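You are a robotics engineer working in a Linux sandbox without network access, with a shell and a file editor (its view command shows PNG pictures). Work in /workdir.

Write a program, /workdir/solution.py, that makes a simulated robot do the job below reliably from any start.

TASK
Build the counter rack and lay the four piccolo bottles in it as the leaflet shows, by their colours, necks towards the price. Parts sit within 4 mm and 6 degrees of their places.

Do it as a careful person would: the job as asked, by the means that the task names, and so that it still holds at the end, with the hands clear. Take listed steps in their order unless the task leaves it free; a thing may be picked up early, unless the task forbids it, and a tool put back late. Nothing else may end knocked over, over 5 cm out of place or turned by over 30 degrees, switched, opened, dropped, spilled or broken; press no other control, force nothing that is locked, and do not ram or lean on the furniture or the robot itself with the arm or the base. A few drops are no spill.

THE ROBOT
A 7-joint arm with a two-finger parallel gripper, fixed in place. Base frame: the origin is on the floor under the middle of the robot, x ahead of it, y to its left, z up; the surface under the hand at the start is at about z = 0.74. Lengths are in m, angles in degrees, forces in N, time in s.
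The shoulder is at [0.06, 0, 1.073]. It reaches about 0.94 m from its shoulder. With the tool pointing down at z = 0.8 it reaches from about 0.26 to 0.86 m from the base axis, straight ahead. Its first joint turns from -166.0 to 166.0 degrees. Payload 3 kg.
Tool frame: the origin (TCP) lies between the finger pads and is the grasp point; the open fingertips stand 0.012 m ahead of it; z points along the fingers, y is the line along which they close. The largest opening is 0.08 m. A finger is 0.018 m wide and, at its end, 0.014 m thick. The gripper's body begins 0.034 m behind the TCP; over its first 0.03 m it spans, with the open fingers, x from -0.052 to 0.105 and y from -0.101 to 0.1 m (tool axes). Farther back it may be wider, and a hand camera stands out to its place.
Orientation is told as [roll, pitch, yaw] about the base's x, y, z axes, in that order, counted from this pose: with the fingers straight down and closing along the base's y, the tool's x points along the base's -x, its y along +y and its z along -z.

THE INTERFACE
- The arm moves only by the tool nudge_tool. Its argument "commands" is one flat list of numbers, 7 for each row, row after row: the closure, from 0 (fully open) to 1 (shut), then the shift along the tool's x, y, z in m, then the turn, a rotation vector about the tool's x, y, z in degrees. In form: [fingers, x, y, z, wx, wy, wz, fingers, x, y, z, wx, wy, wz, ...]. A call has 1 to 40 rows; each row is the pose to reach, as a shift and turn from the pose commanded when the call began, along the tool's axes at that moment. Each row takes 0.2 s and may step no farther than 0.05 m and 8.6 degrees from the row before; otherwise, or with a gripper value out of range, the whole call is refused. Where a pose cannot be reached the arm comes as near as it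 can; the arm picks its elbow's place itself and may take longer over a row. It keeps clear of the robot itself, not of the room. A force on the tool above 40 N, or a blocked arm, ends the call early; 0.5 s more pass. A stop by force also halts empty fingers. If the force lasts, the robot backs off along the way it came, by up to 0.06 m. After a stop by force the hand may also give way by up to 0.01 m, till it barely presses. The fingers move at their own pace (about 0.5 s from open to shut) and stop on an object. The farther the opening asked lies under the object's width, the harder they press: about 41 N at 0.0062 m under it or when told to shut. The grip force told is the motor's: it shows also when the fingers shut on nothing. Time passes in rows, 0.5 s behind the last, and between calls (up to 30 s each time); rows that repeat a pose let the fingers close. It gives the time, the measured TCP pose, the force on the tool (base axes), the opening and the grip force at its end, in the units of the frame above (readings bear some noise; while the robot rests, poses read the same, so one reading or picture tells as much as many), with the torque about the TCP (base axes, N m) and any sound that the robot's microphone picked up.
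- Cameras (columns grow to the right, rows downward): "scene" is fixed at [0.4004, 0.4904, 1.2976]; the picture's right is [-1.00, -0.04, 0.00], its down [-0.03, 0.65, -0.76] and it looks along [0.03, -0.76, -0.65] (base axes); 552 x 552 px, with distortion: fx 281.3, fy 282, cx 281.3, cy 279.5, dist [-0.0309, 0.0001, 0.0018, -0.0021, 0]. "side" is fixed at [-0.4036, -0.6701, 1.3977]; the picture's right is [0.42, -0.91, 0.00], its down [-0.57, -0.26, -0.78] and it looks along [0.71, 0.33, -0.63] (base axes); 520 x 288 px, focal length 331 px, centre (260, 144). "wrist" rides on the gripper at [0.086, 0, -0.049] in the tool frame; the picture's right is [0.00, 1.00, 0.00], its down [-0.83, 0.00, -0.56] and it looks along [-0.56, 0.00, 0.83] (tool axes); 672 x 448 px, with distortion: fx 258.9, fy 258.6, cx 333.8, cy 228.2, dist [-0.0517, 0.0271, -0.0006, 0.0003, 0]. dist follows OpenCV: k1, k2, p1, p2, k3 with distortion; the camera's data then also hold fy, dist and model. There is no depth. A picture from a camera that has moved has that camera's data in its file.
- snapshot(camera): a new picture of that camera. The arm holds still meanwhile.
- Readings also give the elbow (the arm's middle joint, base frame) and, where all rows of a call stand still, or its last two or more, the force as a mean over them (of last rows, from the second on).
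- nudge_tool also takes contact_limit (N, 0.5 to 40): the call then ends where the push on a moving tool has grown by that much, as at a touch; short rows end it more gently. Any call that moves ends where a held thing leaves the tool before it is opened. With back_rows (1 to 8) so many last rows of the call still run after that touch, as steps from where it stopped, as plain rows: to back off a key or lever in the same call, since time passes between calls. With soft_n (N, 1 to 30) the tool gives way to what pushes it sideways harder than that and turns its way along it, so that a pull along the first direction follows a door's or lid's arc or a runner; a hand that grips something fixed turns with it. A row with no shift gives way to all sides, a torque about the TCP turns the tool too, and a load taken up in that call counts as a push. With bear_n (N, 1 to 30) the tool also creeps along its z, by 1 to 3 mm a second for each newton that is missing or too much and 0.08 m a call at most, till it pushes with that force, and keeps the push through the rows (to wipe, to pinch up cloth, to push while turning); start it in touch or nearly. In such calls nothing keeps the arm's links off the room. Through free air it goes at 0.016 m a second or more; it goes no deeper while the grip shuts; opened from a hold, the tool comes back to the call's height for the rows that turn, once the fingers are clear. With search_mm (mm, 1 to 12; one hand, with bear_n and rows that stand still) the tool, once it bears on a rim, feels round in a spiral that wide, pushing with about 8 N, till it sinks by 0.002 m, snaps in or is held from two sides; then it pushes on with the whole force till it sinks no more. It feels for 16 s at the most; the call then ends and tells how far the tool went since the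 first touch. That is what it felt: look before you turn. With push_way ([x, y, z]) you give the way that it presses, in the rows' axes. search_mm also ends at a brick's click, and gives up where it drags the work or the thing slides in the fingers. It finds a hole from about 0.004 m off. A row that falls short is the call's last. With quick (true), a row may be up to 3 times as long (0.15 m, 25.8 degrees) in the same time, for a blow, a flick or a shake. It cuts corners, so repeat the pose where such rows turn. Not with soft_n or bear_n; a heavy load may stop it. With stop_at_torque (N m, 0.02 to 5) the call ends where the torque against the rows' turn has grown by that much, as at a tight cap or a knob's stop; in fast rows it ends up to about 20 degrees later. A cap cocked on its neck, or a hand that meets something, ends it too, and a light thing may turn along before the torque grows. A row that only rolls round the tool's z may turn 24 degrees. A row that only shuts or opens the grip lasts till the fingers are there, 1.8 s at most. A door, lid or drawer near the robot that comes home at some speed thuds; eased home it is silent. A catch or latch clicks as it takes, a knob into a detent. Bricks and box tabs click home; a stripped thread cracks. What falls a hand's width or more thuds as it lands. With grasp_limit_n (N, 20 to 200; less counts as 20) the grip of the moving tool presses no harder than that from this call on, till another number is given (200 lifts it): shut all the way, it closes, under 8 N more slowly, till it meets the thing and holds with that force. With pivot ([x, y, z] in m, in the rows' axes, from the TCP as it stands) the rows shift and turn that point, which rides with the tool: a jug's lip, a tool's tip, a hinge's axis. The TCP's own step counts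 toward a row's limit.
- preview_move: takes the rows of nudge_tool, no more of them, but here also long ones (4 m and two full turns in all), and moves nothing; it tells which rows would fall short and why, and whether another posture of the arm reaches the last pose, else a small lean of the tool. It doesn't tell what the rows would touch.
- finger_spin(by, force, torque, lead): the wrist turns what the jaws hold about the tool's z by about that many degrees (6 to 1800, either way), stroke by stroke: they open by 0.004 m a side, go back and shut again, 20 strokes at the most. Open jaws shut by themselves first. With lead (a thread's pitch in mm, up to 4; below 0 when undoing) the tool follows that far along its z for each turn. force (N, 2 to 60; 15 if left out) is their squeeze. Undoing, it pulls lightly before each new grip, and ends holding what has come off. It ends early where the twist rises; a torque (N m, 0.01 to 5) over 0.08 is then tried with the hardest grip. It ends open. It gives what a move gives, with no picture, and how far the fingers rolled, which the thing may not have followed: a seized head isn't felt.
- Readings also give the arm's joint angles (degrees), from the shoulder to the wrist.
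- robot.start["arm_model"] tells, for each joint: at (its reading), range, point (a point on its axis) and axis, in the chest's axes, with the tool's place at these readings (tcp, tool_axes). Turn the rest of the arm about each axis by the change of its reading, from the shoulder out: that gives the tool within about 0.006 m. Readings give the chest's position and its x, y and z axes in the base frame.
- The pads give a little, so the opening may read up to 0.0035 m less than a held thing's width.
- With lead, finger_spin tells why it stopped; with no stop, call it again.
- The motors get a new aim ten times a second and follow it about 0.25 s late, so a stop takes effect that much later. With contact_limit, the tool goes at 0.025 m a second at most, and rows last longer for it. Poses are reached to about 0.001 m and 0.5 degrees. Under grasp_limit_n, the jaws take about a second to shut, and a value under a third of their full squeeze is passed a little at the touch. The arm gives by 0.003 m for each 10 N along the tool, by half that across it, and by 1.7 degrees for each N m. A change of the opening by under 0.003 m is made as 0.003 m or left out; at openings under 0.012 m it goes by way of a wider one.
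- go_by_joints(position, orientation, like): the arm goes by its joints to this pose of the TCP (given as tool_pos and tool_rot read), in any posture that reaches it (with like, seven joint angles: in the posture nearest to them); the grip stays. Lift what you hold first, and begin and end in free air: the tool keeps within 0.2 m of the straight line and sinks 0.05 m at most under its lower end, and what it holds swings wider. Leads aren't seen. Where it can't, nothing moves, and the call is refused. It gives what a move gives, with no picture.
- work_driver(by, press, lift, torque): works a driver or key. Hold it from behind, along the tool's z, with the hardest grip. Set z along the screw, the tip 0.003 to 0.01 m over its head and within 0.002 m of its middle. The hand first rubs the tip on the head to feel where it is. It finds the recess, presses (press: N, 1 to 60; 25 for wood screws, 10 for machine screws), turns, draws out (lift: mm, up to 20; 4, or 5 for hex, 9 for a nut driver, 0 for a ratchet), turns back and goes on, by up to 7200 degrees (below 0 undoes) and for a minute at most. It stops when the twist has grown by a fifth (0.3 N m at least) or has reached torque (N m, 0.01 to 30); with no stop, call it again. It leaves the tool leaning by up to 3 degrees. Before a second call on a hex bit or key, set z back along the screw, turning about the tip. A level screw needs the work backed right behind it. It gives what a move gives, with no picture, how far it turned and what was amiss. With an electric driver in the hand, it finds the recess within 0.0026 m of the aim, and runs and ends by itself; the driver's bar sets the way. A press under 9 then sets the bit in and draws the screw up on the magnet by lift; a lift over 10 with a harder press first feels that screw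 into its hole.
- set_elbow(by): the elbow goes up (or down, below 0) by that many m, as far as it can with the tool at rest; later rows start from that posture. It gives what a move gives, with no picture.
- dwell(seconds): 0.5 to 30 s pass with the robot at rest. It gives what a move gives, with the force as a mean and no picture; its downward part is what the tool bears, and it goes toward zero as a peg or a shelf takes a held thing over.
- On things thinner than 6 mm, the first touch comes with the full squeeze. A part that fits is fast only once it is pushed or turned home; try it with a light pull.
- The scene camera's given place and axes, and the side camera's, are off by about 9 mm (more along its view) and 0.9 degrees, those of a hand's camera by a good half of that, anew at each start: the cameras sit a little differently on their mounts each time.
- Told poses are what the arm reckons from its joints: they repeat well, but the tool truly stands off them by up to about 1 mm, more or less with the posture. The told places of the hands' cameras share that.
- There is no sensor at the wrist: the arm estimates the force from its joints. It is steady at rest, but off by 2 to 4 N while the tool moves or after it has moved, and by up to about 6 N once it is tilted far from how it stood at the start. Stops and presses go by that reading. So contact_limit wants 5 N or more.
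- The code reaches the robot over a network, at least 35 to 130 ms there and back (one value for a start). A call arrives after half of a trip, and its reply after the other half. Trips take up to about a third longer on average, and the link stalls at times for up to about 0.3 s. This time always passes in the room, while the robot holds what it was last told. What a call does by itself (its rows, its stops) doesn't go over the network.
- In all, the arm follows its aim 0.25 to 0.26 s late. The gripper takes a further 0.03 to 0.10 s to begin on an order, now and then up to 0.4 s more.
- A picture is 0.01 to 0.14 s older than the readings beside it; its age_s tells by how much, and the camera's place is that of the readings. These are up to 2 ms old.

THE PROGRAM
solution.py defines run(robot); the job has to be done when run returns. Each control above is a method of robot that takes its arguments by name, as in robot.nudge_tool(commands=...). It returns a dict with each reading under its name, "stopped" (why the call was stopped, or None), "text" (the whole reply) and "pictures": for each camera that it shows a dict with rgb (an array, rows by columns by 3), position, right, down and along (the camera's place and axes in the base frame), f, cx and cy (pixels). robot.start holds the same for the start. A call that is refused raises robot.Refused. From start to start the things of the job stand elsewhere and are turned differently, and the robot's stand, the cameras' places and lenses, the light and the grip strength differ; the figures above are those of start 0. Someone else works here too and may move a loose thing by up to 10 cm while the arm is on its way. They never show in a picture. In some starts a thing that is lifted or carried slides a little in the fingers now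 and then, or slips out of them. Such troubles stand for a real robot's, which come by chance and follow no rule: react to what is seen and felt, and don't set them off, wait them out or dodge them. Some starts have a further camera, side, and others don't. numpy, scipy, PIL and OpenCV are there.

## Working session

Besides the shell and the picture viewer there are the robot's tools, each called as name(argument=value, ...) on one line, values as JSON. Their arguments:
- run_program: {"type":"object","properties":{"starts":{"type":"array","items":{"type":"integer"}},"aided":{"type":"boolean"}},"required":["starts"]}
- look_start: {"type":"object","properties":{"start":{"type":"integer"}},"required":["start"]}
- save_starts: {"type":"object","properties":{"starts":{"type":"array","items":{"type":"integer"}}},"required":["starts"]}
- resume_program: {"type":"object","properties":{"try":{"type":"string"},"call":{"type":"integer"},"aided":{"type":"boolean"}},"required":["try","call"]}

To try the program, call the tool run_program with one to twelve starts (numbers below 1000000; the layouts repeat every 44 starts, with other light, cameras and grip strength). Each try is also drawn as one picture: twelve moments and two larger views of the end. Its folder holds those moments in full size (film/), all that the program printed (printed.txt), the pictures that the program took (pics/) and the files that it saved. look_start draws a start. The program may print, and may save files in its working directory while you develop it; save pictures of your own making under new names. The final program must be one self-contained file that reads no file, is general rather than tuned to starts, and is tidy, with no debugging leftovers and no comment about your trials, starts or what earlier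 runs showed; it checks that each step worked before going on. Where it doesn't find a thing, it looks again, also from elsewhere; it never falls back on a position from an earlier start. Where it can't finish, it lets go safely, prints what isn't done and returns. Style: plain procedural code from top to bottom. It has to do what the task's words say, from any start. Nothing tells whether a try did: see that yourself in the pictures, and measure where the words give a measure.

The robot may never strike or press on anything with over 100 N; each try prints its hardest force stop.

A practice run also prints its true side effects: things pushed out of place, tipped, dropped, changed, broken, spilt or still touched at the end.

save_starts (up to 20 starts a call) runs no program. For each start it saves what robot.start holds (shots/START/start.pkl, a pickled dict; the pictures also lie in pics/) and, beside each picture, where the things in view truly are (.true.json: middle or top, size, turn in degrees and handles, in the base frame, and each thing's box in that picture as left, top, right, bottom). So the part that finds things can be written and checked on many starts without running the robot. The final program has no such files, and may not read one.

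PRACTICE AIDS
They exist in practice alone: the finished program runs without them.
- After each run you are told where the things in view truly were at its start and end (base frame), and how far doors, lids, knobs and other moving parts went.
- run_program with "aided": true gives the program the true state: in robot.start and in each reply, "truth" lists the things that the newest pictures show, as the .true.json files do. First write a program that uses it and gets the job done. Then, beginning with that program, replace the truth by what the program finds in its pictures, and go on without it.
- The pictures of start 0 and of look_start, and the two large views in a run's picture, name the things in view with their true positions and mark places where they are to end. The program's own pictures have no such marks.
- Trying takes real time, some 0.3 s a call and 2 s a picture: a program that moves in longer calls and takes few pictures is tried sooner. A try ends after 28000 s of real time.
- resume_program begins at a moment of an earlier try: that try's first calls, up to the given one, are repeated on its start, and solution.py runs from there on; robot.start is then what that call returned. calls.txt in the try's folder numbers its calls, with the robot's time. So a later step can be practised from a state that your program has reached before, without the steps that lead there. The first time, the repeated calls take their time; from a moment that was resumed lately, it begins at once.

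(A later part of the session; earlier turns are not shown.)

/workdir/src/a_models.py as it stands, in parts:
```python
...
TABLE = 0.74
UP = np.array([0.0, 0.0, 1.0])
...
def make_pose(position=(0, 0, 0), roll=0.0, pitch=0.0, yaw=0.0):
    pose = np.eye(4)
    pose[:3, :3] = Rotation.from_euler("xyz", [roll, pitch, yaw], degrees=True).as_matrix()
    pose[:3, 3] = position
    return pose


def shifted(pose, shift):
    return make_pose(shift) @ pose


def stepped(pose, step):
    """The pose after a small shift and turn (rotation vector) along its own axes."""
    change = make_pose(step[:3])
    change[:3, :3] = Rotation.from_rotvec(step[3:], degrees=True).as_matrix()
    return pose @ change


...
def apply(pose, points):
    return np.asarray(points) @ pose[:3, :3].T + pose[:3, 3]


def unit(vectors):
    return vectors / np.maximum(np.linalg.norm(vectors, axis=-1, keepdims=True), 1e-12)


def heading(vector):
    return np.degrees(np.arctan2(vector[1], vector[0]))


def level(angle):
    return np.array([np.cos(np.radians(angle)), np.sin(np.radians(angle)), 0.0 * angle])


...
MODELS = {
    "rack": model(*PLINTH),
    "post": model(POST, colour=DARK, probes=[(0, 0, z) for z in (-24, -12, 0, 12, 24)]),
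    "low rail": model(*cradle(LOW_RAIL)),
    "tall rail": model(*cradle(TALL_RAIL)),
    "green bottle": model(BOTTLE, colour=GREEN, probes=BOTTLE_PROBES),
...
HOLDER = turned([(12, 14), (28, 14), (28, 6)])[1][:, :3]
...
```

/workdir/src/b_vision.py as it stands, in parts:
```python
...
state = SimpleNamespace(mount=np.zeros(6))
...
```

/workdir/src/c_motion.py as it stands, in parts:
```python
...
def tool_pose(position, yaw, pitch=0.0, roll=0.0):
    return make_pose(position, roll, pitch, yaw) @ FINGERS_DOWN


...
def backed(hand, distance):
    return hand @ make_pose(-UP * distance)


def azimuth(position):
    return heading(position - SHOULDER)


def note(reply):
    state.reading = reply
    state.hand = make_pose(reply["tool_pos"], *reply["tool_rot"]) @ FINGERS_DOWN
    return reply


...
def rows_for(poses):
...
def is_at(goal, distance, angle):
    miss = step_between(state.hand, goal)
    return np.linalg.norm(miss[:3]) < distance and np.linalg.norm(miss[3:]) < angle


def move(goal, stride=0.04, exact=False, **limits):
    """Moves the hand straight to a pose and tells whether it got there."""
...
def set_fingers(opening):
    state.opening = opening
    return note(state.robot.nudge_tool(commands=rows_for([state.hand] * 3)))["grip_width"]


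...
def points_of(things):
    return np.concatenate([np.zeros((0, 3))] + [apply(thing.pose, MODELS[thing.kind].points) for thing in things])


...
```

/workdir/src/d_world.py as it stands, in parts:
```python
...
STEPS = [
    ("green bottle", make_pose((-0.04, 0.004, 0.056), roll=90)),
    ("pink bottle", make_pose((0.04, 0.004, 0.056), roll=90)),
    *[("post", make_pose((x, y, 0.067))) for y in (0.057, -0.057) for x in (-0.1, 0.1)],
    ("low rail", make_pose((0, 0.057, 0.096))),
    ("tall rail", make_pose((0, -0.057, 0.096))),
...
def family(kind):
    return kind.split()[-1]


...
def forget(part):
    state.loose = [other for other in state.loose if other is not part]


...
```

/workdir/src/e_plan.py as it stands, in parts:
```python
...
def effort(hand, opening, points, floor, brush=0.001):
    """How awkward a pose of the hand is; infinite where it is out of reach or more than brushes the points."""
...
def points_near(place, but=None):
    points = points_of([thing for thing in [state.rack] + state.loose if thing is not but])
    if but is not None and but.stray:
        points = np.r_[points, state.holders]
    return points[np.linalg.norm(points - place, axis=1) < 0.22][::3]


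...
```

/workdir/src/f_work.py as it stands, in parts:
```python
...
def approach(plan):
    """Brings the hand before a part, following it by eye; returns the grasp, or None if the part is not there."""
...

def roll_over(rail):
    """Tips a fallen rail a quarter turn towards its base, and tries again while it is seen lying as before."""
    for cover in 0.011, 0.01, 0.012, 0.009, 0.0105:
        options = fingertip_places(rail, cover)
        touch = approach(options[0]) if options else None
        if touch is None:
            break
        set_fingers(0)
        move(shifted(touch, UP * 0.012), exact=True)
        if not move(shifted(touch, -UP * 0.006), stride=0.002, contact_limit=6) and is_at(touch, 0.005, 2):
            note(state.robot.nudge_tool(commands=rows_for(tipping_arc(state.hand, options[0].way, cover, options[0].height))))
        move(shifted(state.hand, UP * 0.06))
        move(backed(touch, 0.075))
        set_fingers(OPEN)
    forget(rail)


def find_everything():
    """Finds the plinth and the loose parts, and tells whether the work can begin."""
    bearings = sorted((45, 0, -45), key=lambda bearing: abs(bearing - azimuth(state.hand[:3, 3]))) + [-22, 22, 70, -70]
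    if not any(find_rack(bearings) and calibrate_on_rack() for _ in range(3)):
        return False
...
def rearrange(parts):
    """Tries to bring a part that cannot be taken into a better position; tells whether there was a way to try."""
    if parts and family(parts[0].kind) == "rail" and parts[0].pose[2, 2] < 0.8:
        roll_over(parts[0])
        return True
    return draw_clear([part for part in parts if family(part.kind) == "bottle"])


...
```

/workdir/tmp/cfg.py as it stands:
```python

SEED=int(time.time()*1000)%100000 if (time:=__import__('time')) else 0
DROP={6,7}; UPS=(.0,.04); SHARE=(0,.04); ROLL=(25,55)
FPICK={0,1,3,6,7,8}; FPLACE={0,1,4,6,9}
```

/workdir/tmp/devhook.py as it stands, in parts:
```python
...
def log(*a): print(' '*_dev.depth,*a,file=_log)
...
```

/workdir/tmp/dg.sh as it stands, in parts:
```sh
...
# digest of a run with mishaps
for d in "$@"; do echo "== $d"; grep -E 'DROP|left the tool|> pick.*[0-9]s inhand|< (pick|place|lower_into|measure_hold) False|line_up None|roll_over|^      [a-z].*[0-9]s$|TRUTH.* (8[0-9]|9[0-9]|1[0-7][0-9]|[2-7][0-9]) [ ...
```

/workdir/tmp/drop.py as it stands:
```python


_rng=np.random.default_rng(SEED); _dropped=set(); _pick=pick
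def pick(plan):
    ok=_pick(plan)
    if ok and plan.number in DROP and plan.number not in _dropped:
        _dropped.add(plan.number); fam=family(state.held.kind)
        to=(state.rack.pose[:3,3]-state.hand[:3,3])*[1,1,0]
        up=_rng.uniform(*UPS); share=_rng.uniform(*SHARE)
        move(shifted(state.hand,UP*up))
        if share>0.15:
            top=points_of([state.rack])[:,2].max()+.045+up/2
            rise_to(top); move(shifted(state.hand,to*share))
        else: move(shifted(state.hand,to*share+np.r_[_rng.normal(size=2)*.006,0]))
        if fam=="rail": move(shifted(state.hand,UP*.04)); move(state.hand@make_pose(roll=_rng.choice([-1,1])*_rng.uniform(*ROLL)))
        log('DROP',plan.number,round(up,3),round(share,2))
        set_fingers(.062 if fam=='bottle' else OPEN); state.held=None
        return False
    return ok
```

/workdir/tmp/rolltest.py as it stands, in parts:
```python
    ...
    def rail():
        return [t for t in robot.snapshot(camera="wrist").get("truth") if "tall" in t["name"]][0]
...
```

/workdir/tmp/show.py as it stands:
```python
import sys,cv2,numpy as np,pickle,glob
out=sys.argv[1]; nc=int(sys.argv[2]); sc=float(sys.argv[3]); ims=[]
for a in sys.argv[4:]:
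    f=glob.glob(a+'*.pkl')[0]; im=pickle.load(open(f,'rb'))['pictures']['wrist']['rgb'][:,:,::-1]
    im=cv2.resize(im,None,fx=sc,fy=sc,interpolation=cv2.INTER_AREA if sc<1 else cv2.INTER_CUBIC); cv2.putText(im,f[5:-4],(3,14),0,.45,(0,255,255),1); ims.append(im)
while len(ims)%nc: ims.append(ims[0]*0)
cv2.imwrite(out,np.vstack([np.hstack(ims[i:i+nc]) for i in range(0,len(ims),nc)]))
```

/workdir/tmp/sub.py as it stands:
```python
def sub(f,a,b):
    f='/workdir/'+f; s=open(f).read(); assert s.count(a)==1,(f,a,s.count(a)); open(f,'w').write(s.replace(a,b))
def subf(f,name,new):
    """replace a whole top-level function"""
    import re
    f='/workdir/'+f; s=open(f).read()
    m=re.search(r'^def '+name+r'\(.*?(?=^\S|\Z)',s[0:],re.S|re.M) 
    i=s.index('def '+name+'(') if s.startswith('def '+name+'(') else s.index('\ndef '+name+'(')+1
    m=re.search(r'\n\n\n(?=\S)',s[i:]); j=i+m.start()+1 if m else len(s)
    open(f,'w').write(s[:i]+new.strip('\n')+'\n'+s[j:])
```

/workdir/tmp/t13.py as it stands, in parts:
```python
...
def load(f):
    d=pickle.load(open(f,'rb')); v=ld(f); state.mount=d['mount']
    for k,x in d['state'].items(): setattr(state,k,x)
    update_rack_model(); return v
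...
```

```bash
cd /workdir/tmp && cat > ed.py <<'EOF'
from sub import *
subf('src/e_plan.py','tipping_arc','''
def tipped(pose, pivot, way, angle):
    """A pose tipped about a point, towards a level direction."""
    return shifted(stepped(np.eye(4), np.r_[0, 0, 0, np.cross(UP, way) * angle]) @ shifted(pose, -pivot), pivot)
''')
subf('src/e_plan.py','fingertip_places','''
def tippings(rail):
    """The ways to pinch a fallen rail slantwise across its middle and tip it towards its base, cheapest first."""
    own, points = points_of([rail]), points_near(rail.pose[:3, 3], rail)
    section, floor = own[abs(MODELS[rail.kind].points[:, 0]) < 0.012], own[:, 2].min()
    across, options = unit(np.cross(UP, rail.pose[:3, 0])), []
    for way, side, turn in product((across, -across), (-90, 90), (53, 48, 43)):
        width = np.ptp(section @ way)
        pivot = (rail.pose[:3, 3] + way * np.max((section - rail.pose[:3, 3]) @ way)) * [1, 1, 0] + UP * floor
        tip = pivot - way * width + UP * (section[:, 2].max() - floor - 0.0155)
        hand = tipped(tool_pose(tip + 0.53 * width * way + 0.012 * UP, heading(way) + side), tip, way, -20)
        cost = sum(effort(tipped(hand, pivot, way, angle), width + 0.005, points, floor - 0.002) for angle in (0, turn)) - turn
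        if cost < np.inf and way @ rail.pose[:3, 2] < 0.3:
            options.append(SimpleNamespace(cost=cost, part=rail, way=way, turn=turn, width=width,
                                           pivot=apply(np.linalg.inv(hand), pivot), in_hand=np.linalg.inv(hand) @ rail.pose))
    return sorted(options, key=lambda option: option.cost)
''')
subf('src/f_work.py','roll_over','''
def roll_over(rail):
    """Tips a fallen rail about its edge; the grip then eases, and the rear finger carries it over onto its next side."""
    plan = next(iter(tippings(rail)), None)
    grasp = approach(plan) if plan else None
    if grasp is None:
        return
    set_fingers(plan.width + 0.014)
    move(backed(grasp, 0.03), exact=True, contact_limit=14)
    move(grasp, stride=0.004, contact_limit=10)
    if is_at(grasp, 0.004, 2) and abs(set_fingers(0) - plan.width) < 0.007:
        arc = [tipped(state.hand, apply(state.hand, plan.pivot), plan.way, angle) for angle in np.linspace(0, plan.turn, 12)]
        note(state.robot.nudge_tool(commands=rows_for([shifted(pose, 0.001 * UP) for pose in arc]), contact_limit=15))
        state.opening = state.reading["grip_width"] + 0.006
        push = [shifted(state.hand, (plan.way + 0.2 * UP) * distance) for distance in np.linspace(0.003, 0.024, 8)]
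        note(state.robot.nudge_tool(commands=rows_for(push)))
    else:
        set_fingers(plan.width + 0.014)
    move(shifted(state.hand, UP * 0.06), stride=0.01)
    forget(rail)
''')
sub('src/f_work.py','''    """Tries to bring a part that cannot be taken into a better position; tells whether there was a way to try."""
    if parts and family(parts[0].kind) == "rail" and parts[0].pose[2, 2] < 0.8:
''','''    """Tries to bring a part that cannot be taken into a better position; tells whether there was a way to try."""
    if parts and family(parts[0].kind) == "rail" and parts[0].pose[2, 2] < 0.8:
''')
EOF
python ed.py; cd ..; ./build.sh tmp/devhook.py tmp/cfg.py tmp/drop.py; export OMP_NUM_THREADS=1; cat > tmp/t18.py <<'EOF'
from t13 import *
import re
for r in ('032_start45','032_start47','032_start49','032_start51'):
    L=open(f'runs/{r}/log.txt').read().split('\n'); done=set()
    v=load(f'runs/{r}/012.pkl'); H=np.concatenate([HOLDER+[*p.pose[:2,3],TABLE] for p in state.loose if p.kind=='post'])
    for i,l in enumerate(L):
        if '> roll_over' in l and len(done)<3:
            n=[int(x.split()[-1]) for x in L[i:i+12] if '] pic' in x]
            if not n: continue
            v=load(f'runs/{r}/{n[0]:03d}.pkl'); state.holders=H; done.add(i)
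            p=[p for p in state.loose if 'rail' in p.kind and p.pose[2,2]<.8][0]
            print(r,n[0],p.kind,[(round(o.cost,1),o.turn,round(o.width,4),round(o.way@level(azimuth(p.pose[:3,3])),1)) for o in tippings(p)][:3])
EOF
python tmp/t18.py 2>&1 | sed 's/np.float64//g'
```

```text
1355 solution.py
032_start45 62 tall rail [((-46.0), 53, (0.0382), (-0.9)), ((-45.4), 53, (0.0382), (-0.9)), ((-41.5), 48, (0.0382), (-0.9))]
032_start45 72 tall rail [((-46.0), 53, (0.0382), (-0.9)), ((-45.4), 53, (0.0382), (-0.9)), ((-41.5), 48, (0.0382), (-0.9))]
032_start45 90 tall rail [((-46.0), 53, (0.0382), (-0.9)), ((-45.4), 53, (0.0382), (-0.9)), ((-41.5), 48, (0.0382), (-0.9))]
032_start47 63 tall rail [((-41.6), 48, (0.0382), (0.9)), ((-40.8), 48, (0.0382), (0.9)), ((-37.1), 43, (0.0382), (0.9))]
032_start47 70 tall rail [((-35.8), 43, (0.038), (0.9)), ((-35.0), 43, (0.038), (0.9))]
032_start47 80 tall rail [((-35.8), 43, (0.0383), (0.9)), ((-35.2), 43, (0.0383), (0.9))]
032_start49 52 low rail []
032_start49 62 low rail []
032_start49 83 low rail []
032_start51 51 low rail []
032_start51 68 tall rail [((-45.8), 53, (0.0403), (-1.0)), ((-45.6), 53, (0.0403), (-1.0)), ((-41.3), 48, (0.0403), (-1.0))]
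032_start51 79 tall rail [((-45.8), 53, (0.0398), (-1.0)), ((-45.6), 53, (0.0398), (-1.0)), ((-41.3), 48, (0.0398), (-1.0))]
```

```bash
cd /workdir/tmp && cat > ed.py <<'EOF'
from sub import *
subf('src/e_plan.py','tippings','''
def tippings(rail):
    """The ways to pinch a fallen rail slantwise, draw it back for room and tip it towards its base, cheapest first."""
    own, points = points_of([rail]), points_near(rail.pose[:3, 3], rail)
    section, floor = own[abs(MODELS[rail.kind].points[:, 0]) < 0.012], own[:, 2].min()
    across, others, options = unit(np.cross(UP, rail.pose[:3, 0])), KDTree(np.r_[points, [UP * 2]]), []
    for way, side, turn, back in product((across, -across), (-90, 90), (53, 48, 43, 38), (0, 0.02, 0.04)):
        if way @ rail.pose[:3, 2] > 0.3 or back and others.query(own - way * back)[0].min() < 0.008:
            continue
        width = np.ptp(section @ way)
        pivot = (rail.pose[:3, 3] + way * np.max((section - rail.pose[:3, 3]) @ way)) * [1, 1, 0] + UP * floor
        tip = pivot - way * width + UP * (section[:, 2].max() - floor - 0.0155)
        hand = tipped(tool_pose(tip + 0.53 * width * way + 0.012 * UP, heading(way) + side), tip, way, -20)
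        end = shifted(tipped(hand, pivot, way, turn), -way * back)
        cost = sum(effort(pose, width + 0.005, points, floor - 0.002) for pose in (hand, end)) + 100 * back - turn
        options.append(SimpleNamespace(cost=cost, part=rail, way=way, turn=turn, back=back, width=width,
                                       pivot=apply(np.linalg.inv(hand), pivot), in_hand=np.linalg.inv(hand) @ rail.pose))
    return sorted((option for option in options if option.cost < np.inf), key=lambda option: option.cost)
''')
sub('src/f_work.py','''        arc = [tipped(state.hand, apply(state.hand, plan.pivot), plan.way, angle) for angle in np.linspace(0, plan.turn, 12)]
        note(state.robot.nudge_tool(commands=rows_for([shifted(pose, 0.001 * UP) for pose in arc]), contact_limit=15))
''','''        arc = [shifted(tipped(state.hand, apply(state.hand, plan.pivot), plan.way, plan.turn * share),
                       0.001 * UP - plan.way * plan.back * share) for share in np.linspace(0, 1, 12)]
        note(state.robot.nudge_tool(commands=rows_for(arc), contact_limit=15))
''')
EOF
python ed.py; cd ..; ./build.sh tmp/devhook.py tmp/cfg.py tmp/drop.py; export OMP_NUM_THREADS=1; sed -i 's/o.turn,round/o.turn,o.back,round/; s/\]\[:3\])/][:1])/' tmp/t18.py; python tmp/t18.py 2>&1 | sed 's/np.float64//g'
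```

```text
1358 solution.py
032_start45 62 tall rail [((-46.0), 53, 0, (0.0382), (-0.9))]
032_start45 72 tall rail [((-46.0), 53, 0, (0.0382), (-0.9))]
032_start45 90 tall rail [((-46.0), 53, 0, (0.0382), (-0.9))]
032_start47 63 tall rail [((-41.6), 48, 0, (0.0382), (0.9))]
032_start47 70 tall rail [((-39.6), 48, 0.02, (0.038), (0.9))]
032_start47 80 tall rail [((-37.6), 48, 0.04, (0.0383), (0.9))]
032_start49 52 low rail []
032_start49 62 low rail []
032_start49 83 low rail []
032_start51 51 low rail []
032_start51 68 tall rail [((-45.8), 53, 0, (0.0403), (-1.0))]
032_start51 79 tall rail [((-45.8), 53, 0, (0.0398), (-1.0))]
```

run_program(starts=[45,47,51,52,54], aided=true)

```text
start 45: the program ran to its end; ended at 831 s after 462 calls; force stops 0; side effects: none; picture: runs/037_start45/film.png
truly, at the start (base frame, m): rack plinth middle [0.376, 0.492, 0.767], turned 26.0 degrees; rack post middle [0.616, 0.401, 0.798], turned -43.0 degrees; rack post middle [0.66, 0.361, 0.798], turned -43.0 degrees; rack post middle [0.704, 0.32, 0.798], turned -43.0 degrees; rack post middle [0.748, 0.279, 0.798], turned -43.0 degrees; low cradle rail middle [0.649, 0.308, 0.762], turned -44.0 degrees; tall cradle rail middle [0.56, 0.208, 0.768], turned -43.0 degrees; piccolo bottle middle [0.151, 0.688, 0.775], turned 38.0 degrees; piccolo bottle middle [0.092, 0.642, 0.775], turned 38.0 degrees; piccolo bottle middle [0.209, 0.733, 0.775], turned 38.0 degrees; piccolo bottle middle [0.268, 0.778, 0.775], turned 38.0 degrees; parts board middle [0.614, 0.267, 0.754], turned -43.0 degrees
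truly, at the end (base frame, m): rack plinth middle [0.376, 0.492, 0.767], turned 26.0 degrees; rack post middle [0.441, 0.587, 0.807], turned -23.0 degrees; rack post middle [0.491, 0.485, 0.807], turned 28.0 degrees; rack post middle [0.311, 0.397, 0.807], turned -12.0 degrees; rack post middle [0.262, 0.5, 0.807], turned -24.0 degrees; low cradle rail middle [0.352, 0.543, 0.849], turned 26.0 degrees; tall cradle rail middle [0.64, 0.308, 0.762], turned -34.0 degrees; piccolo bottle middle [0.339, 0.478, 0.796], turned 26.0 degrees; piccolo bottle middle [0.411, 0.512, 0.796], turned 26.0 degrees; piccolo bottle middle [0.209, 0.733, 0.775], turned 38.0 degrees; piccolo bottle middle [0.268, 0.778, 0.775], turned 38.0 degrees; parts board middle [0.614, 0.267, 0.754], turned -43.0 degrees; filter sheet middle [0.963, -0.008, 0.81], turned -45.0 degrees; filter sheet middle [0.99, -0.035, 0.81], turned -45.0 degrees
Not done: step 8, a tall rail.
Not done: step 9, a pink bottle.
Not done: step 10, a green bottle.
placed 7 pics 110 cpu 148 err 1 1 1 0 0 0 1 99 80 80

start 47: the program ran to its end; ended at 476 s after 302 calls; force stops 0; side effects: none; picture: runs/037_start47/film.png
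truly, at the start (base frame, m): rack plinth middle [0.518, 0.428, 0.767], turned -147.0 degrees; rack post middle [0.709, 0.34, 0.798], turned -47.0 degrees; rack post middle [0.75, 0.296, 0.798], turned -47.0 degrees; rack post middle [0.791, 0.252, 0.798], turned -47.0 degrees; rack post middle [0.833, 0.209, 0.798], turned -47.0 degrees; low cradle rail middle [0.705, 0.213, 0.762], turned -47.0 degrees; tall cradle rail middle [0.64, 0.151, 0.768], turned -47.0 degrees; piccolo bottle middle [0.261, 0.591, 0.775], turned 39.0 degrees; piccolo bottle middle [0.203, 0.544, 0.775], turned 39.0 degrees; piccolo bottle middle [0.318, 0.638, 0.775], turned 39.0 degrees; piccolo bottle middle [0.375, 0.684, 0.775], turned 39.0 degrees; parts board middle [0.698, 0.206, 0.754], turned -47.0 degrees
truly, at the end (base frame, m): rack plinth middle [0.518, 0.428, 0.767], turned -147.0 degrees; rack post middle [0.569, 0.53, 0.807], turned 4.0 degrees; rack post middle [0.632, 0.435, 0.807], turned -7.0 degrees; rack post middle [0.402, 0.421, 0.807], turned -2.0 degrees; rack post middle [0.466, 0.325, 0.807], turned -29.0 degrees; low cradle rail middle [0.688, 0.195, 0.762], turned -47.0 degrees; tall cradle rail middle [0.64, 0.151, 0.768], turned -47.0 degrees; piccolo bottle middle [0.261, 0.591, 0.775], turned 39.0 degrees; piccolo bottle middle [0.486, 0.403, 0.796], turned -147.0 degrees; piccolo bottle middle [0.318, 0.638, 0.775], turned 39.0 degrees; piccolo bottle middle [0.554, 0.446, 0.796], turned -147.0 degrees; parts board middle [0.698, 0.206, 0.754], turned -47.0 degrees
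Not done: step 7, a low rail.
Not done: step 8, a tall rail.
Not done: step 9, a pink bottle.
Not done: step 10, a green bottle.
placed 6 pics 76 cpu 84 err 1 1 1 1 2 1 99 99 80 80

start 51: the program ran to its end; ended at 738 s after 431 calls; force stops 0; side effects: none; picture: runs/037_start51/film.png
truly, at the start (base frame, m): rack plinth middle [0.517, 0.099, 0.767], turned 144.0 degrees; rack post middle [0.635, -0.147, 0.798], turned -100.0 degrees; rack post middle [0.625, -0.207, 0.798], turned -100.0 degrees; rack post middle [0.615, -0.266, 0.798], turned -100.0 degrees; rack post middle [0.605, -0.325, 0.798], turned -100.0 degrees; low cradle rail middle [0.531, -0.221, 0.762], turned -100.0 degrees; tall cradle rail middle [0.443, -0.206, 0.768], turned -100.0 degrees; piccolo bottle middle [0.502, 0.479, 0.775], turned 4.0 degrees; piccolo bottle middle [0.428, 0.474, 0.775], turned 4.0 degrees; piccolo bottle middle [0.576, 0.484, 0.775], turned 4.0 degrees; piccolo bottle middle [0.65, 0.489, 0.775], turned 4.0 degrees; parts board middle [0.538, 0.479, 0.747], turned -86.0 degrees
truly, at the end (base frame, m): rack plinth middle [0.517, 0.099, 0.767], turned 144.0 degrees; rack post middle [0.631, 0.087, 0.807], turned -91.0 degrees; rack post middle [0.565, -0.005, 0.807], turned -69.0 degrees; rack post middle [0.469, 0.204, 0.807], turned -20.0 degrees; rack post middle [0.402, 0.112, 0.807], turned -89.0 degrees; low cradle rail middle [0.484, 0.054, 0.849], turned -36.0 degrees; tall cradle rail middle [0.55, 0.145, 0.855], turned -36.0 degrees; piccolo bottle middle [0.481, 0.118, 0.876], turned 144.0 degrees; piccolo bottle middle [0.546, 0.072, 0.876], turned 144.0 degrees; piccolo bottle middle [0.482, 0.12, 0.796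], turned 144.0 degrees; piccolo bottle middle [0.547, 0.073, 0.796], turned 144.0 degrees; leaflet middle [0.842, 0.144, 0.873], turned -89.0 degrees; parts board middle [0.522, -0.22, 0.754], turned -100.0 degrees
placed 10 pics 96 cpu 98 err 1 1 1 1 1 1 1 1 1 2

start 52: the program ran to its end; ended at 454 s after 275 calls; force stops 0; side effects: none; picture: runs/037_start52/film.png
truly, at the start (base frame, m): rack plinth middle [0.332, 0.383, 0.767], turned 174.0 degrees; rack post middle [0.635, 0.286, 0.798], turned -49.0 degrees; rack post middle [0.674, 0.241, 0.798], turned -49.0 degrees; rack post middle [0.714, 0.196, 0.798], turned -49.0 degrees; rack post middle [0.754, 0.151, 0.798], turned -49.0 degrees; low cradle rail middle [0.627, 0.159, 0.762], turned -49.0 degrees; tall cradle rail middle [0.559, 0.099, 0.768], turned -49.0 degrees; piccolo bottle middle [0.061, 0.599, 0.775], turned 47.0 degrees; piccolo bottle middle [0.011, 0.545, 0.775], turned 47.0 degrees; piccolo bottle middle [0.112, 0.653, 0.775], turned 47.0 degrees; piccolo bottle middle [0.162, 0.707, 0.775], turned 47.0 degrees; leaflet middle [0.524, 0.647, 0.873], turned -46.0 degrees; parts board middle [0.619, 0.152, 0.754], turned -49.0 degrees
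truly, at the end (base frame, m): rack plinth middle [0.332, 0.384, 0.767], turned 174.0 degrees; rack post middle [0.436, 0.43, 0.807], turned -5.0 degrees; rack post middle [0.425, 0.317, 0.807], turned -60.0 degrees; rack post middle [0.227, 0.337, 0.807], turned -85.0 degrees; rack post middle [0.237, 0.45, 0.807], turned 24.0 degrees; low cradle rail middle [0.615, 0.152, 0.762], turned -49.0 degrees; tall cradle rail middle [0.559, 0.099, 0.768], turned -49.0 degrees; piccolo bottle middle [0.062, 0.599, 0.775], turned 47.0 degrees; piccolo bottle middle [0.291, 0.382, 0.796], turned 174.0 degrees; piccolo bottle middle [0.112, 0.653, 0.775], turned 47.0 degrees; piccolo bottle middle [0.371, 0.376, 0.796], turned 174.0 degrees; filter sheet middle [0.928, -0.115, 0.81], turned -45.0 degrees; parts board middle [0.619, 0.152, 0.754], turned -49.0 degrees; filter sheet middle [0.955, -0.141, 0.81], turned -45.0 degrees; filter sheet middle [0.981, -0.168, 0.81], turned -45.0 degrees; inlet plate middle [1.042, -0.002, 0.813], turned -45.0 degrees
Not done: step 7, a low rail.
Not done: step 8, a tall rail.
Not done: step 9, a pink bottle.
Not done: step 10, a green bottle.
placed 6 pics 74 cpu 81 err 0 2 1 1 1 2 99 99 80 80

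start 54: the program ran to its end; ended at 972 s after 532 calls; force stops 0; side effects: none; picture: runs/037_start54/film.png
truly, at the start (base frame, m): rack plinth middle [0.366, 0.414, 0.767], turned 10.0 degrees; rack post middle [0.635, 0.353, 0.798], turned -45.0 degrees; rack post middle [0.677, 0.311, 0.798], turned -45.0 degrees; rack post middle [0.72, 0.268, 0.798], turned -45.0 degrees; rack post middle [0.763, 0.226, 0.798], turned -45.0 degrees; low cradle rail middle [0.636, 0.225, 0.762], turned -45.0 degrees; tall cradle rail middle [0.572, 0.161, 0.768], turned -45.0 degrees; piccolo bottle middle [0.149, 0.626, 0.775], turned 41.0 degrees; piccolo bottle middle [0.093, 0.578, 0.775], turned 41.0 degrees; piccolo bottle middle [0.204, 0.675, 0.775], turned 41.0 degrees; piccolo bottle middle [0.259, 0.724, 0.775], turned 41.0 degrees; parts board middle [0.176, 0.648, 0.747], turned -49.0 degrees
truly, at the end (base frame, m): rack plinth middle [0.366, 0.414, 0.767], turned 10.0 degrees; rack post middle [0.454, 0.487, 0.807], turned -21.0 degrees; rack post middle [0.474, 0.375, 0.807], turned 14.0 degrees; rack post middle [0.277, 0.341, 0.807], turned -11.0 degrees; rack post middle [0.258, 0.453, 0.807], turned -22.0 degrees; low cradle rail middle [0.356, 0.47, 0.849], turned 10.0 degrees; tall cradle rail middle [0.376, 0.358, 0.855], turned 10.0 degrees; piccolo bottle middle [0.326, 0.411, 0.796], turned 10.0 degrees; piccolo bottle middle [0.405, 0.426, 0.796], turned 10.0 degrees; piccolo bottle middle [0.326, 0.41, 0.876], turned 10.0 degrees; piccolo bottle middle [0.405, 0.424, 0.876], turned 10.0 degrees; leaflet middle [0.605, 0.666, 0.873], turned -46.0 degrees; parts board middle [0.631, 0.219, 0.754], turned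 -44.0 degrees
placed 10 pics 124 cpu 177 err 0 1 0 1 1 0 0 0 1 1
```

```bash
cd /workdir && for s in 45 47 51 52 54; do echo == $s; grep -E 'DROP|> roll_over|TRUTH.*rail|< pick False|passed its limit|blocked' runs/037_start$s/log.txt | sed -E 's/ q \[[^]]*\]//; s/ cpu[0-9.]+//; s/ m[+-].*//' | cut -c1-100 | awk '{k=substr($0,1,22); if(k!=p||n<1){print; n=(k==p)?n+1:0}; p=k}' | head -20; done; python tmp/show.py tmp/a.png 3 0.7 runs/037_start45/109 runs/037_start47/075 runs/037_start52/073
```

```text
== 45
 DROP 6 0.001 0.0
  TRUTH low cradle rail [0.653, 0.321, 0.764] -44.0 11 14
  TRUTH low cradle rail [0.352, 0.543, 0.849] 26.0 0 21
  TRUTH tall cradle rail [0.62, 0.268, 0.768] -34.0 0 85
 < pick False 
 DROP 7 0.038 0.02
  TRUTH tall cradle rail [0.64, 0.308, 0.762] -34.0 90 45
 > roll_over tall rail(628.8 291.5 761.5 | 90.3 -0.4 145.7)
 > roll_over tall rail(628.7 291.6 761.0 | 88.9 -0.3 145.6)
== 47
 DROP 6 0.011 0.01
  TRUTH low cradle rail [0.688, 0.195, 0.762] -47.0 90 25
 > roll_over low rail(697.2 202.9 761.5 | 88.7 0.4 -46.7)
 > roll_over low rail(696.8 202.6 761.3 | 88.7 0.5 -46.5)
== 51
 DROP 6 0.006 0.03
  TRUTH low cradle rail [0.54, -0.221, 0.762] -100.0 90 9
 > roll_over low rail(526.8 -218.5 761.9 | 86.8 -0.2 80.6)
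  TRUTH low cradle rail [0.553, -0.224, 0.762] -100.0 0 13
  TRUTH tall cradle rail [0.427, -0.204, 0.768] -101.0 0 16
  TRUTH low cradle rail [0.484, 0.054, 0.849] -36.0 0 21
 DROP 7 0.006 0.03
  TRUTH tall cradle rail [0.46, -0.206, 0.762] -102.0 90 18
 > roll_over tall rail(443.1 -201.7 758.9 | 80.8 0.3 78.5)
 > roll_over tall rail(441.2 -201.6 762.7 | 91.7 0.0 78.5)
  TRUTH tall cradle rail [0.426, -0.199, 0.768] -101.0 0 5
  TRUTH tall cradle rail [0.549, 0.146, 0.855] -36.0 0 24
== 52
 DROP 6 0.022 0.03
  TRUTH low cradle rail [0.615, 0.152, 0.762] -49.0 90 14
 > roll_over low rail(623.0 160.0 761.8 | 86.0 0.3 -48.6)
 > roll_over low rail(622.5 160.1 761.5 | 86.1 0.1 -48.6)
== 54
 DROP 6 0.02 0.02
  TRUTH low cradle rail [0.637, 0.239, 0.762] -46.0 0 14
  TRUTH low cradle rail [0.356, 0.47, 0.849] 10.0 0 21
 DROP 7 0.001 0.02
  TRUTH tall cradle rail [0.562, 0.142, 0.762] -45.0 90 22
 > roll_over tall rail(575.0 155.8 762.3 | 88.7 0.1 -44.8)
  TRUTH tall cradle rail [0.568, 0.149, 0.762] -45.0 90 9
 > roll_over tall rail(581.0 162.1 762.0 | 89.3 0.2 -45.4)
  TRUTH tall cradle rail [0.603, 0.182, 0.762] -51.0 90 38
 > roll_over tall rail(618.2 193.9 761.1 | 89.3 -0.1 -50.8)
  TRUTH tall cradle rail [0.638, 0.205, 0.762] -55.0 90 42
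 > roll_over tall rail(653.8 216.1 761.2 | 89.3 0.4 -55.0)
  TRUTH tall cradle rail [0.649, 0.213, 0.762] -54.0 90 14
 > roll_over tall rail(664.7 223.8 762.8 | 91.3 0.6 -54.1)
  TRUTH tall cradle rail [0.653, 0.217, 0.762] -53.0 90 6
 > roll_over tall rail(669.0 228.2 762.3 | 91.2 0.3 -53.2)
  TRUTH tall cradle rail [0.658, 0.22, 0.762] -53.0 90 6
 > roll_over tall rail(673.5 231.5 761.7 | 90.5 0.7 -52.9)
  TRUTH tall cradle rail [0.666, 0.227, 0.771] -53.0 24 14
  TRUTH tall cradle rail [0.376, 0.358, 0.855] 10.0 0 21
```

View /workdir/tmp/a.png

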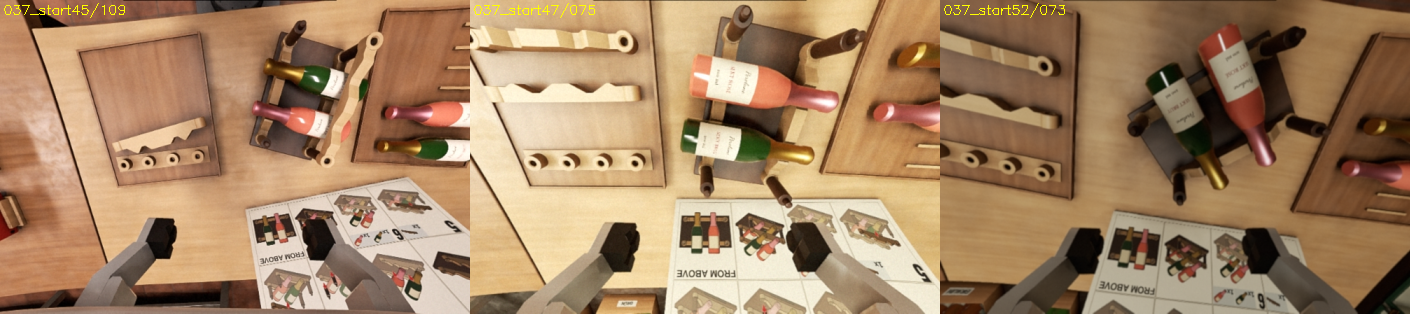

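```bash
cd /workdir/tmp && cat > ed.py <<'EOF'
from sub import *
sub('src/e_plan.py','''    for way, side, turn, back in product((across, -across), (-90, 90), (53, 48, 43, 38), (0, 0.02, 0.04)):''',
'''    for way, side, slant, turn, back in product((across, -across), (-90, 90), (20, 12), (53, 48, 43, 38), (0, 0.02, 0.04)):''')
sub('src/e_plan.py','tip, way, -20)','tip, way, -slant)')
sub('src/e_plan.py','+ 100 * back - turn','+ 100 * back - turn - slant / 4')
EOF
python ed.py; cd ..; export OMP_NUM_THREADS=1; cat > tmp/t19.py <<'EOF'
from h import *
E={}
for d in sorted(glob.glob('runs/0[23]*_start*')):
    if not os.path.exists(d+'/printed.txt') or 'placed 10' not in open(d+'/printed.txt').read() or d[5:8] in('029',): continue
    f=sorted(glob.glob(d+'/[0-9]*.pkl'))[-1]; T=pickle.load(open(f,'rb'))['truth']
    P=[t for t in T if 'plinth' in t['name']][0]; R=np.linalg.inv(make_pose(np.array(P['centre'])-[0,0,.027],yaw=P['yaw']))
    for n,(k,p) in enumerate(STEPS):
        c=p[:3,3]+UP*{'low rail':.013,'tall rail':.019}.get(k,0)
        L=[apply(R,t['centre'])-c for t in T if family(k) in t['name']]
        e=min(L,key=np.linalg.norm)
        if np.linalg.norm(e)<.02: E.setdefault(n,[]).append(e*1000)
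for n in (0,1,6,7,8,9): e=np.array(E[n]); print(n,len(e),e.mean(0).round(1),e.std(0).round(1),np.sort(e[:,1]).round(1)[[0,1,-2,-1]])
EOF
python tmp/t19.py; ls shots/0/pics; python - <<'EOF'
import json
d=json.load(open('/workdir/shots/0/pics/000_scene.true.json')); print([k for k in d]); print(str({k:v for k,v in d.items() if k!='things'})[:800])
EOF
```

```text
0 25 [-0.  -0.4  0. ] [0.4 0.6 0. ] [-1.3 -1.2  0.3  1.1]
1 25 [0.1 0.1 0. ] [0.5 1.1 0. ] [-1.6 -1.4  1.8  2. ]
6 25 [ 0.  -0.5  0. ] [0.5 0.6 0. ] [-1.5 -1.4  0.5  0.7]
7 25 [ 0.  -0.1  0. ] [0.5 0.5 0. ] [-1.1 -1.   0.7  0.9]
8 25 [ 0.  -0.4  0. ] [0.5 1.  0. ] [-2.  -2.   1.   2.2]
9 25 [ 0.1 -0.4  0. ] [0.5 1.1 0. ] [-2.5 -1.8  1.8  2.3]
000_scene.json
000_scene.png
000_scene.true.json
000_side.json
000_side.png
000_side.true.json
000_wrist.json
000_wrist.png
000_wrist.true.json
['time_s', 'things']
{'time_s': 0.0}
```

```bash
cd /workdir && ls runs | head -16 | tr '\n' ' '; ls -la --time-style=full-iso tmp | sort -k6,7 | head -36 | awk '{print $9}' | tr '\n' ' '; echo; grep -il -E 'leaf|above' tmp/*.py *.py; head -c 1500 tmp/m3.py; ls pics | head
```

```text
002_start1 004_start2 005_start2 006_start2 007_start0 007_start1 007_start3 007_start4 007_start5 007_start6 007_start7 007_start8 008_start53 008_start54 008_start55 008_start56  mont.py m0.png m6.png m12.png m18.png tile.py leafs.py geo.py ba.py ba.npy m1.py m2.py m3.py ev.py show.py t1.py mount2.npy t4.py mount0.npy mount1.npy mount3.npy mount4.npy mount5.npy mount6.npy mount7.npy mount8.npy t5.py t6.py t2.py t3.py collect.py t8.py t7.py t10.py t9.py 
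tmp/devhook.py
tmp/ev.py
aided.py
solution.py
from geo import *
p=load('f1')
def und(q):
    q=np.array(q,float); q[:,1]-=900; q=(q+.5)/4.5-.5+[255,165]
    K=np.array([[p['f'],0,p['cx']],[0,p['fy'],p['cy']],[0,0,1]]); return cv2.undistortPoints(q[:,None],K,p['dist'])[:,0]
src=und([(43,1001),(762,968),(771,1422),(66,1441),(105,1054),(696,1028),(705,1366),(121,1383)])
dst=np.array([(122,-77),(-122,-77),(-122,77),(122,77),(100,-57),(-100,-57),(-100,57),(100,57)],float)
for sl in (slice(0,4),slice(4,8)):
    H,_=cv2.findHomography(src[sl],dst[sl])
    print(cv2.perspectiveTransform(src[:,None],H)[:,0].round(1).tolist())
    print(cv2.perspectiveTransform(und([(277,935),(283,1151),(292,1284),(296,1447),(299,1507),(514,924),(517,1139),(523,1276),(527,1440),(530,1504)])[:,None],H)[:,0].round(1).tolist())
```

```bash
cd /workdir && export OMP_NUM_THREADS=1; cat tmp/geo.py | head -12; cd tmp && python m3.py; python - <<'EOF'
from geo import *
import cv2
p=load('f1'); im=p['rgb'][:,:,::-1]
c=cv2.resize(im[165:315,255:435],None,fx=4.5,fy=4.5,interpolation=cv2.INTER_CUBIC)
cv2.imwrite('/workdir/tmp/a.png',c)
EOF
```

```text
import pickle,numpy as np,cv2
from scipy.spatial.transform import Rotation as Rot
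from scipy.optimize import least_squares
def load(n,d='runs/005_start2/'): return pickle.load(open(d+n+'.pkl','rb'))['pictures']['wrist']
def cam(pic,c=np.zeros(6)):
    A=np.array([pic['right'],pic['down'],pic['along']]).T
    u,_,vt=np.linalg.svd(A); A=u@vt
    return pic['position']+A@c[:3],A@Rot.from_rotvec(c[3:]).as_matrix()
def proj(pic,P,c=np.zeros(6)):
    o,A=cam(pic,c); d=(np.asarray(P)-o)@A; x=d[...,0]/d[...,2];y=d[...,1]/d[...,2]
    k1,k2,p1,p2,k3=pic.get('dist',np.zeros(5)); r=x*x+y*y; s=1+k1*r+k2*r*r
    return np.stack([pic['f']*(x*s+2*p1*x*y+p2*(r+2*x*x))+pic['cx'],pic.get('fy',pic['f'])*(y*s+p1*(r+2*y*y)+2*p2*x*y)+pic['cy']],-1)Traceback (most recent call last):
  File "/workdir/tmp/m3.py", line 2, in <module>
    p=load('f1')
  File "/workdir/tmp/geo.py", line 4, in load
    def load(n,d='runs/005_start2/'): return pickle.load(open(d+n+'.pkl','rb'))['pictures']['wrist']
                                                         ~~~~^^^^^^^^^^^^^^^^^
FileNotFoundError: [Errno 2] No such file or directory: 'runs/005_start2/f1.pkl'
Traceback (most recent call last):
  File "<stdin>", line 3, in <module>
  File "/workdir/tmp/geo.py", line 4, in load
    def load(n,d='runs/005_start2/'): return pickle.load(open(d+n+'.pkl','rb'))['pictures']['wrist']
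                                                         ~~~~^^^^^^^^^^^^^^^^^
FileNotFoundError: [Errno 2] No such file or directory: 'runs/005_start2/f1.pkl'
```

View /workdir/tmp/a.png

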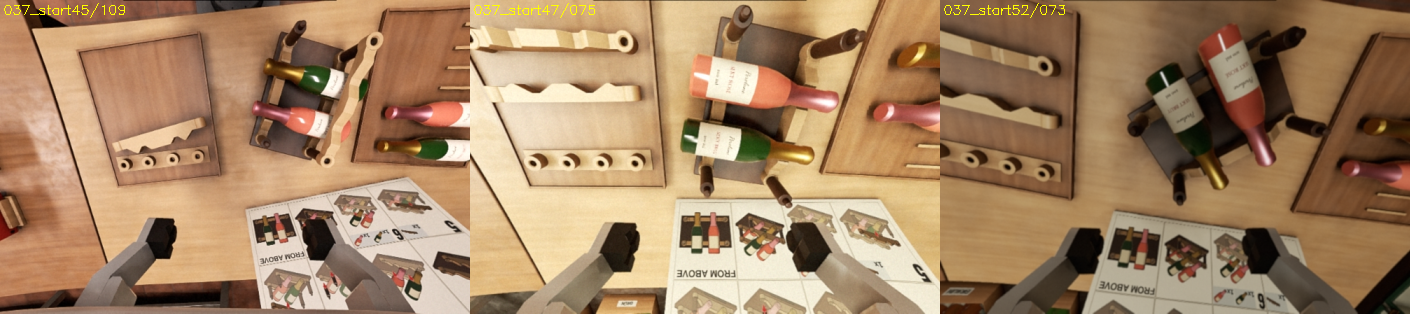

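```bash
cd /workdir && export OMP_NUM_THREADS=1; python tmp/m3.py; cat > tmp/m4.py <<'EOF'
from geo import *
p=load('f1'); im=p['rgb'][:,:,::-1]
cv2.imwrite('/workdir/tmp/a.png',cv2.resize(im[165:315,255:435],None,fx=4.5,fy=4.5,interpolation=cv2.INTER_CUBIC))
EOF
python tmp/m4.py
```

```text
[[122.0, -77.0], [-122.0, -77.0], [-122.0, 77.0], [122.0, 77.0], [101.1, -57.8], [-99.5, -57.9], [-100.0, 56.8], [101.3, 56.8]]
[[40.1, -95.4], [41.0, -22.0], [39.8, 23.9], [40.9, 81.0], [40.7, 102.3], [-39.9, -95.3], [-38.6, -23.0], [-39.1, 23.8], [-38.9, 80.6], [-39.3, 103.2]]
[[120.8, -76.2], [-122.4, -76.0], [-121.8, 76.9], [120.6, 77.0], [100.0, -57.0], [-100.0, -57.0], [-100.0, 57.0], [100.0, 57.0]]
[[39.1, -94.5], [40.1, -21.3], [38.9, 24.3], [39.9, 80.9], [39.8, 102.1], [-40.7, -94.3], [-39.2, -22.3], [-39.7, 24.2], [-39.3, 80.6], [-39.6, 102.9]]
```

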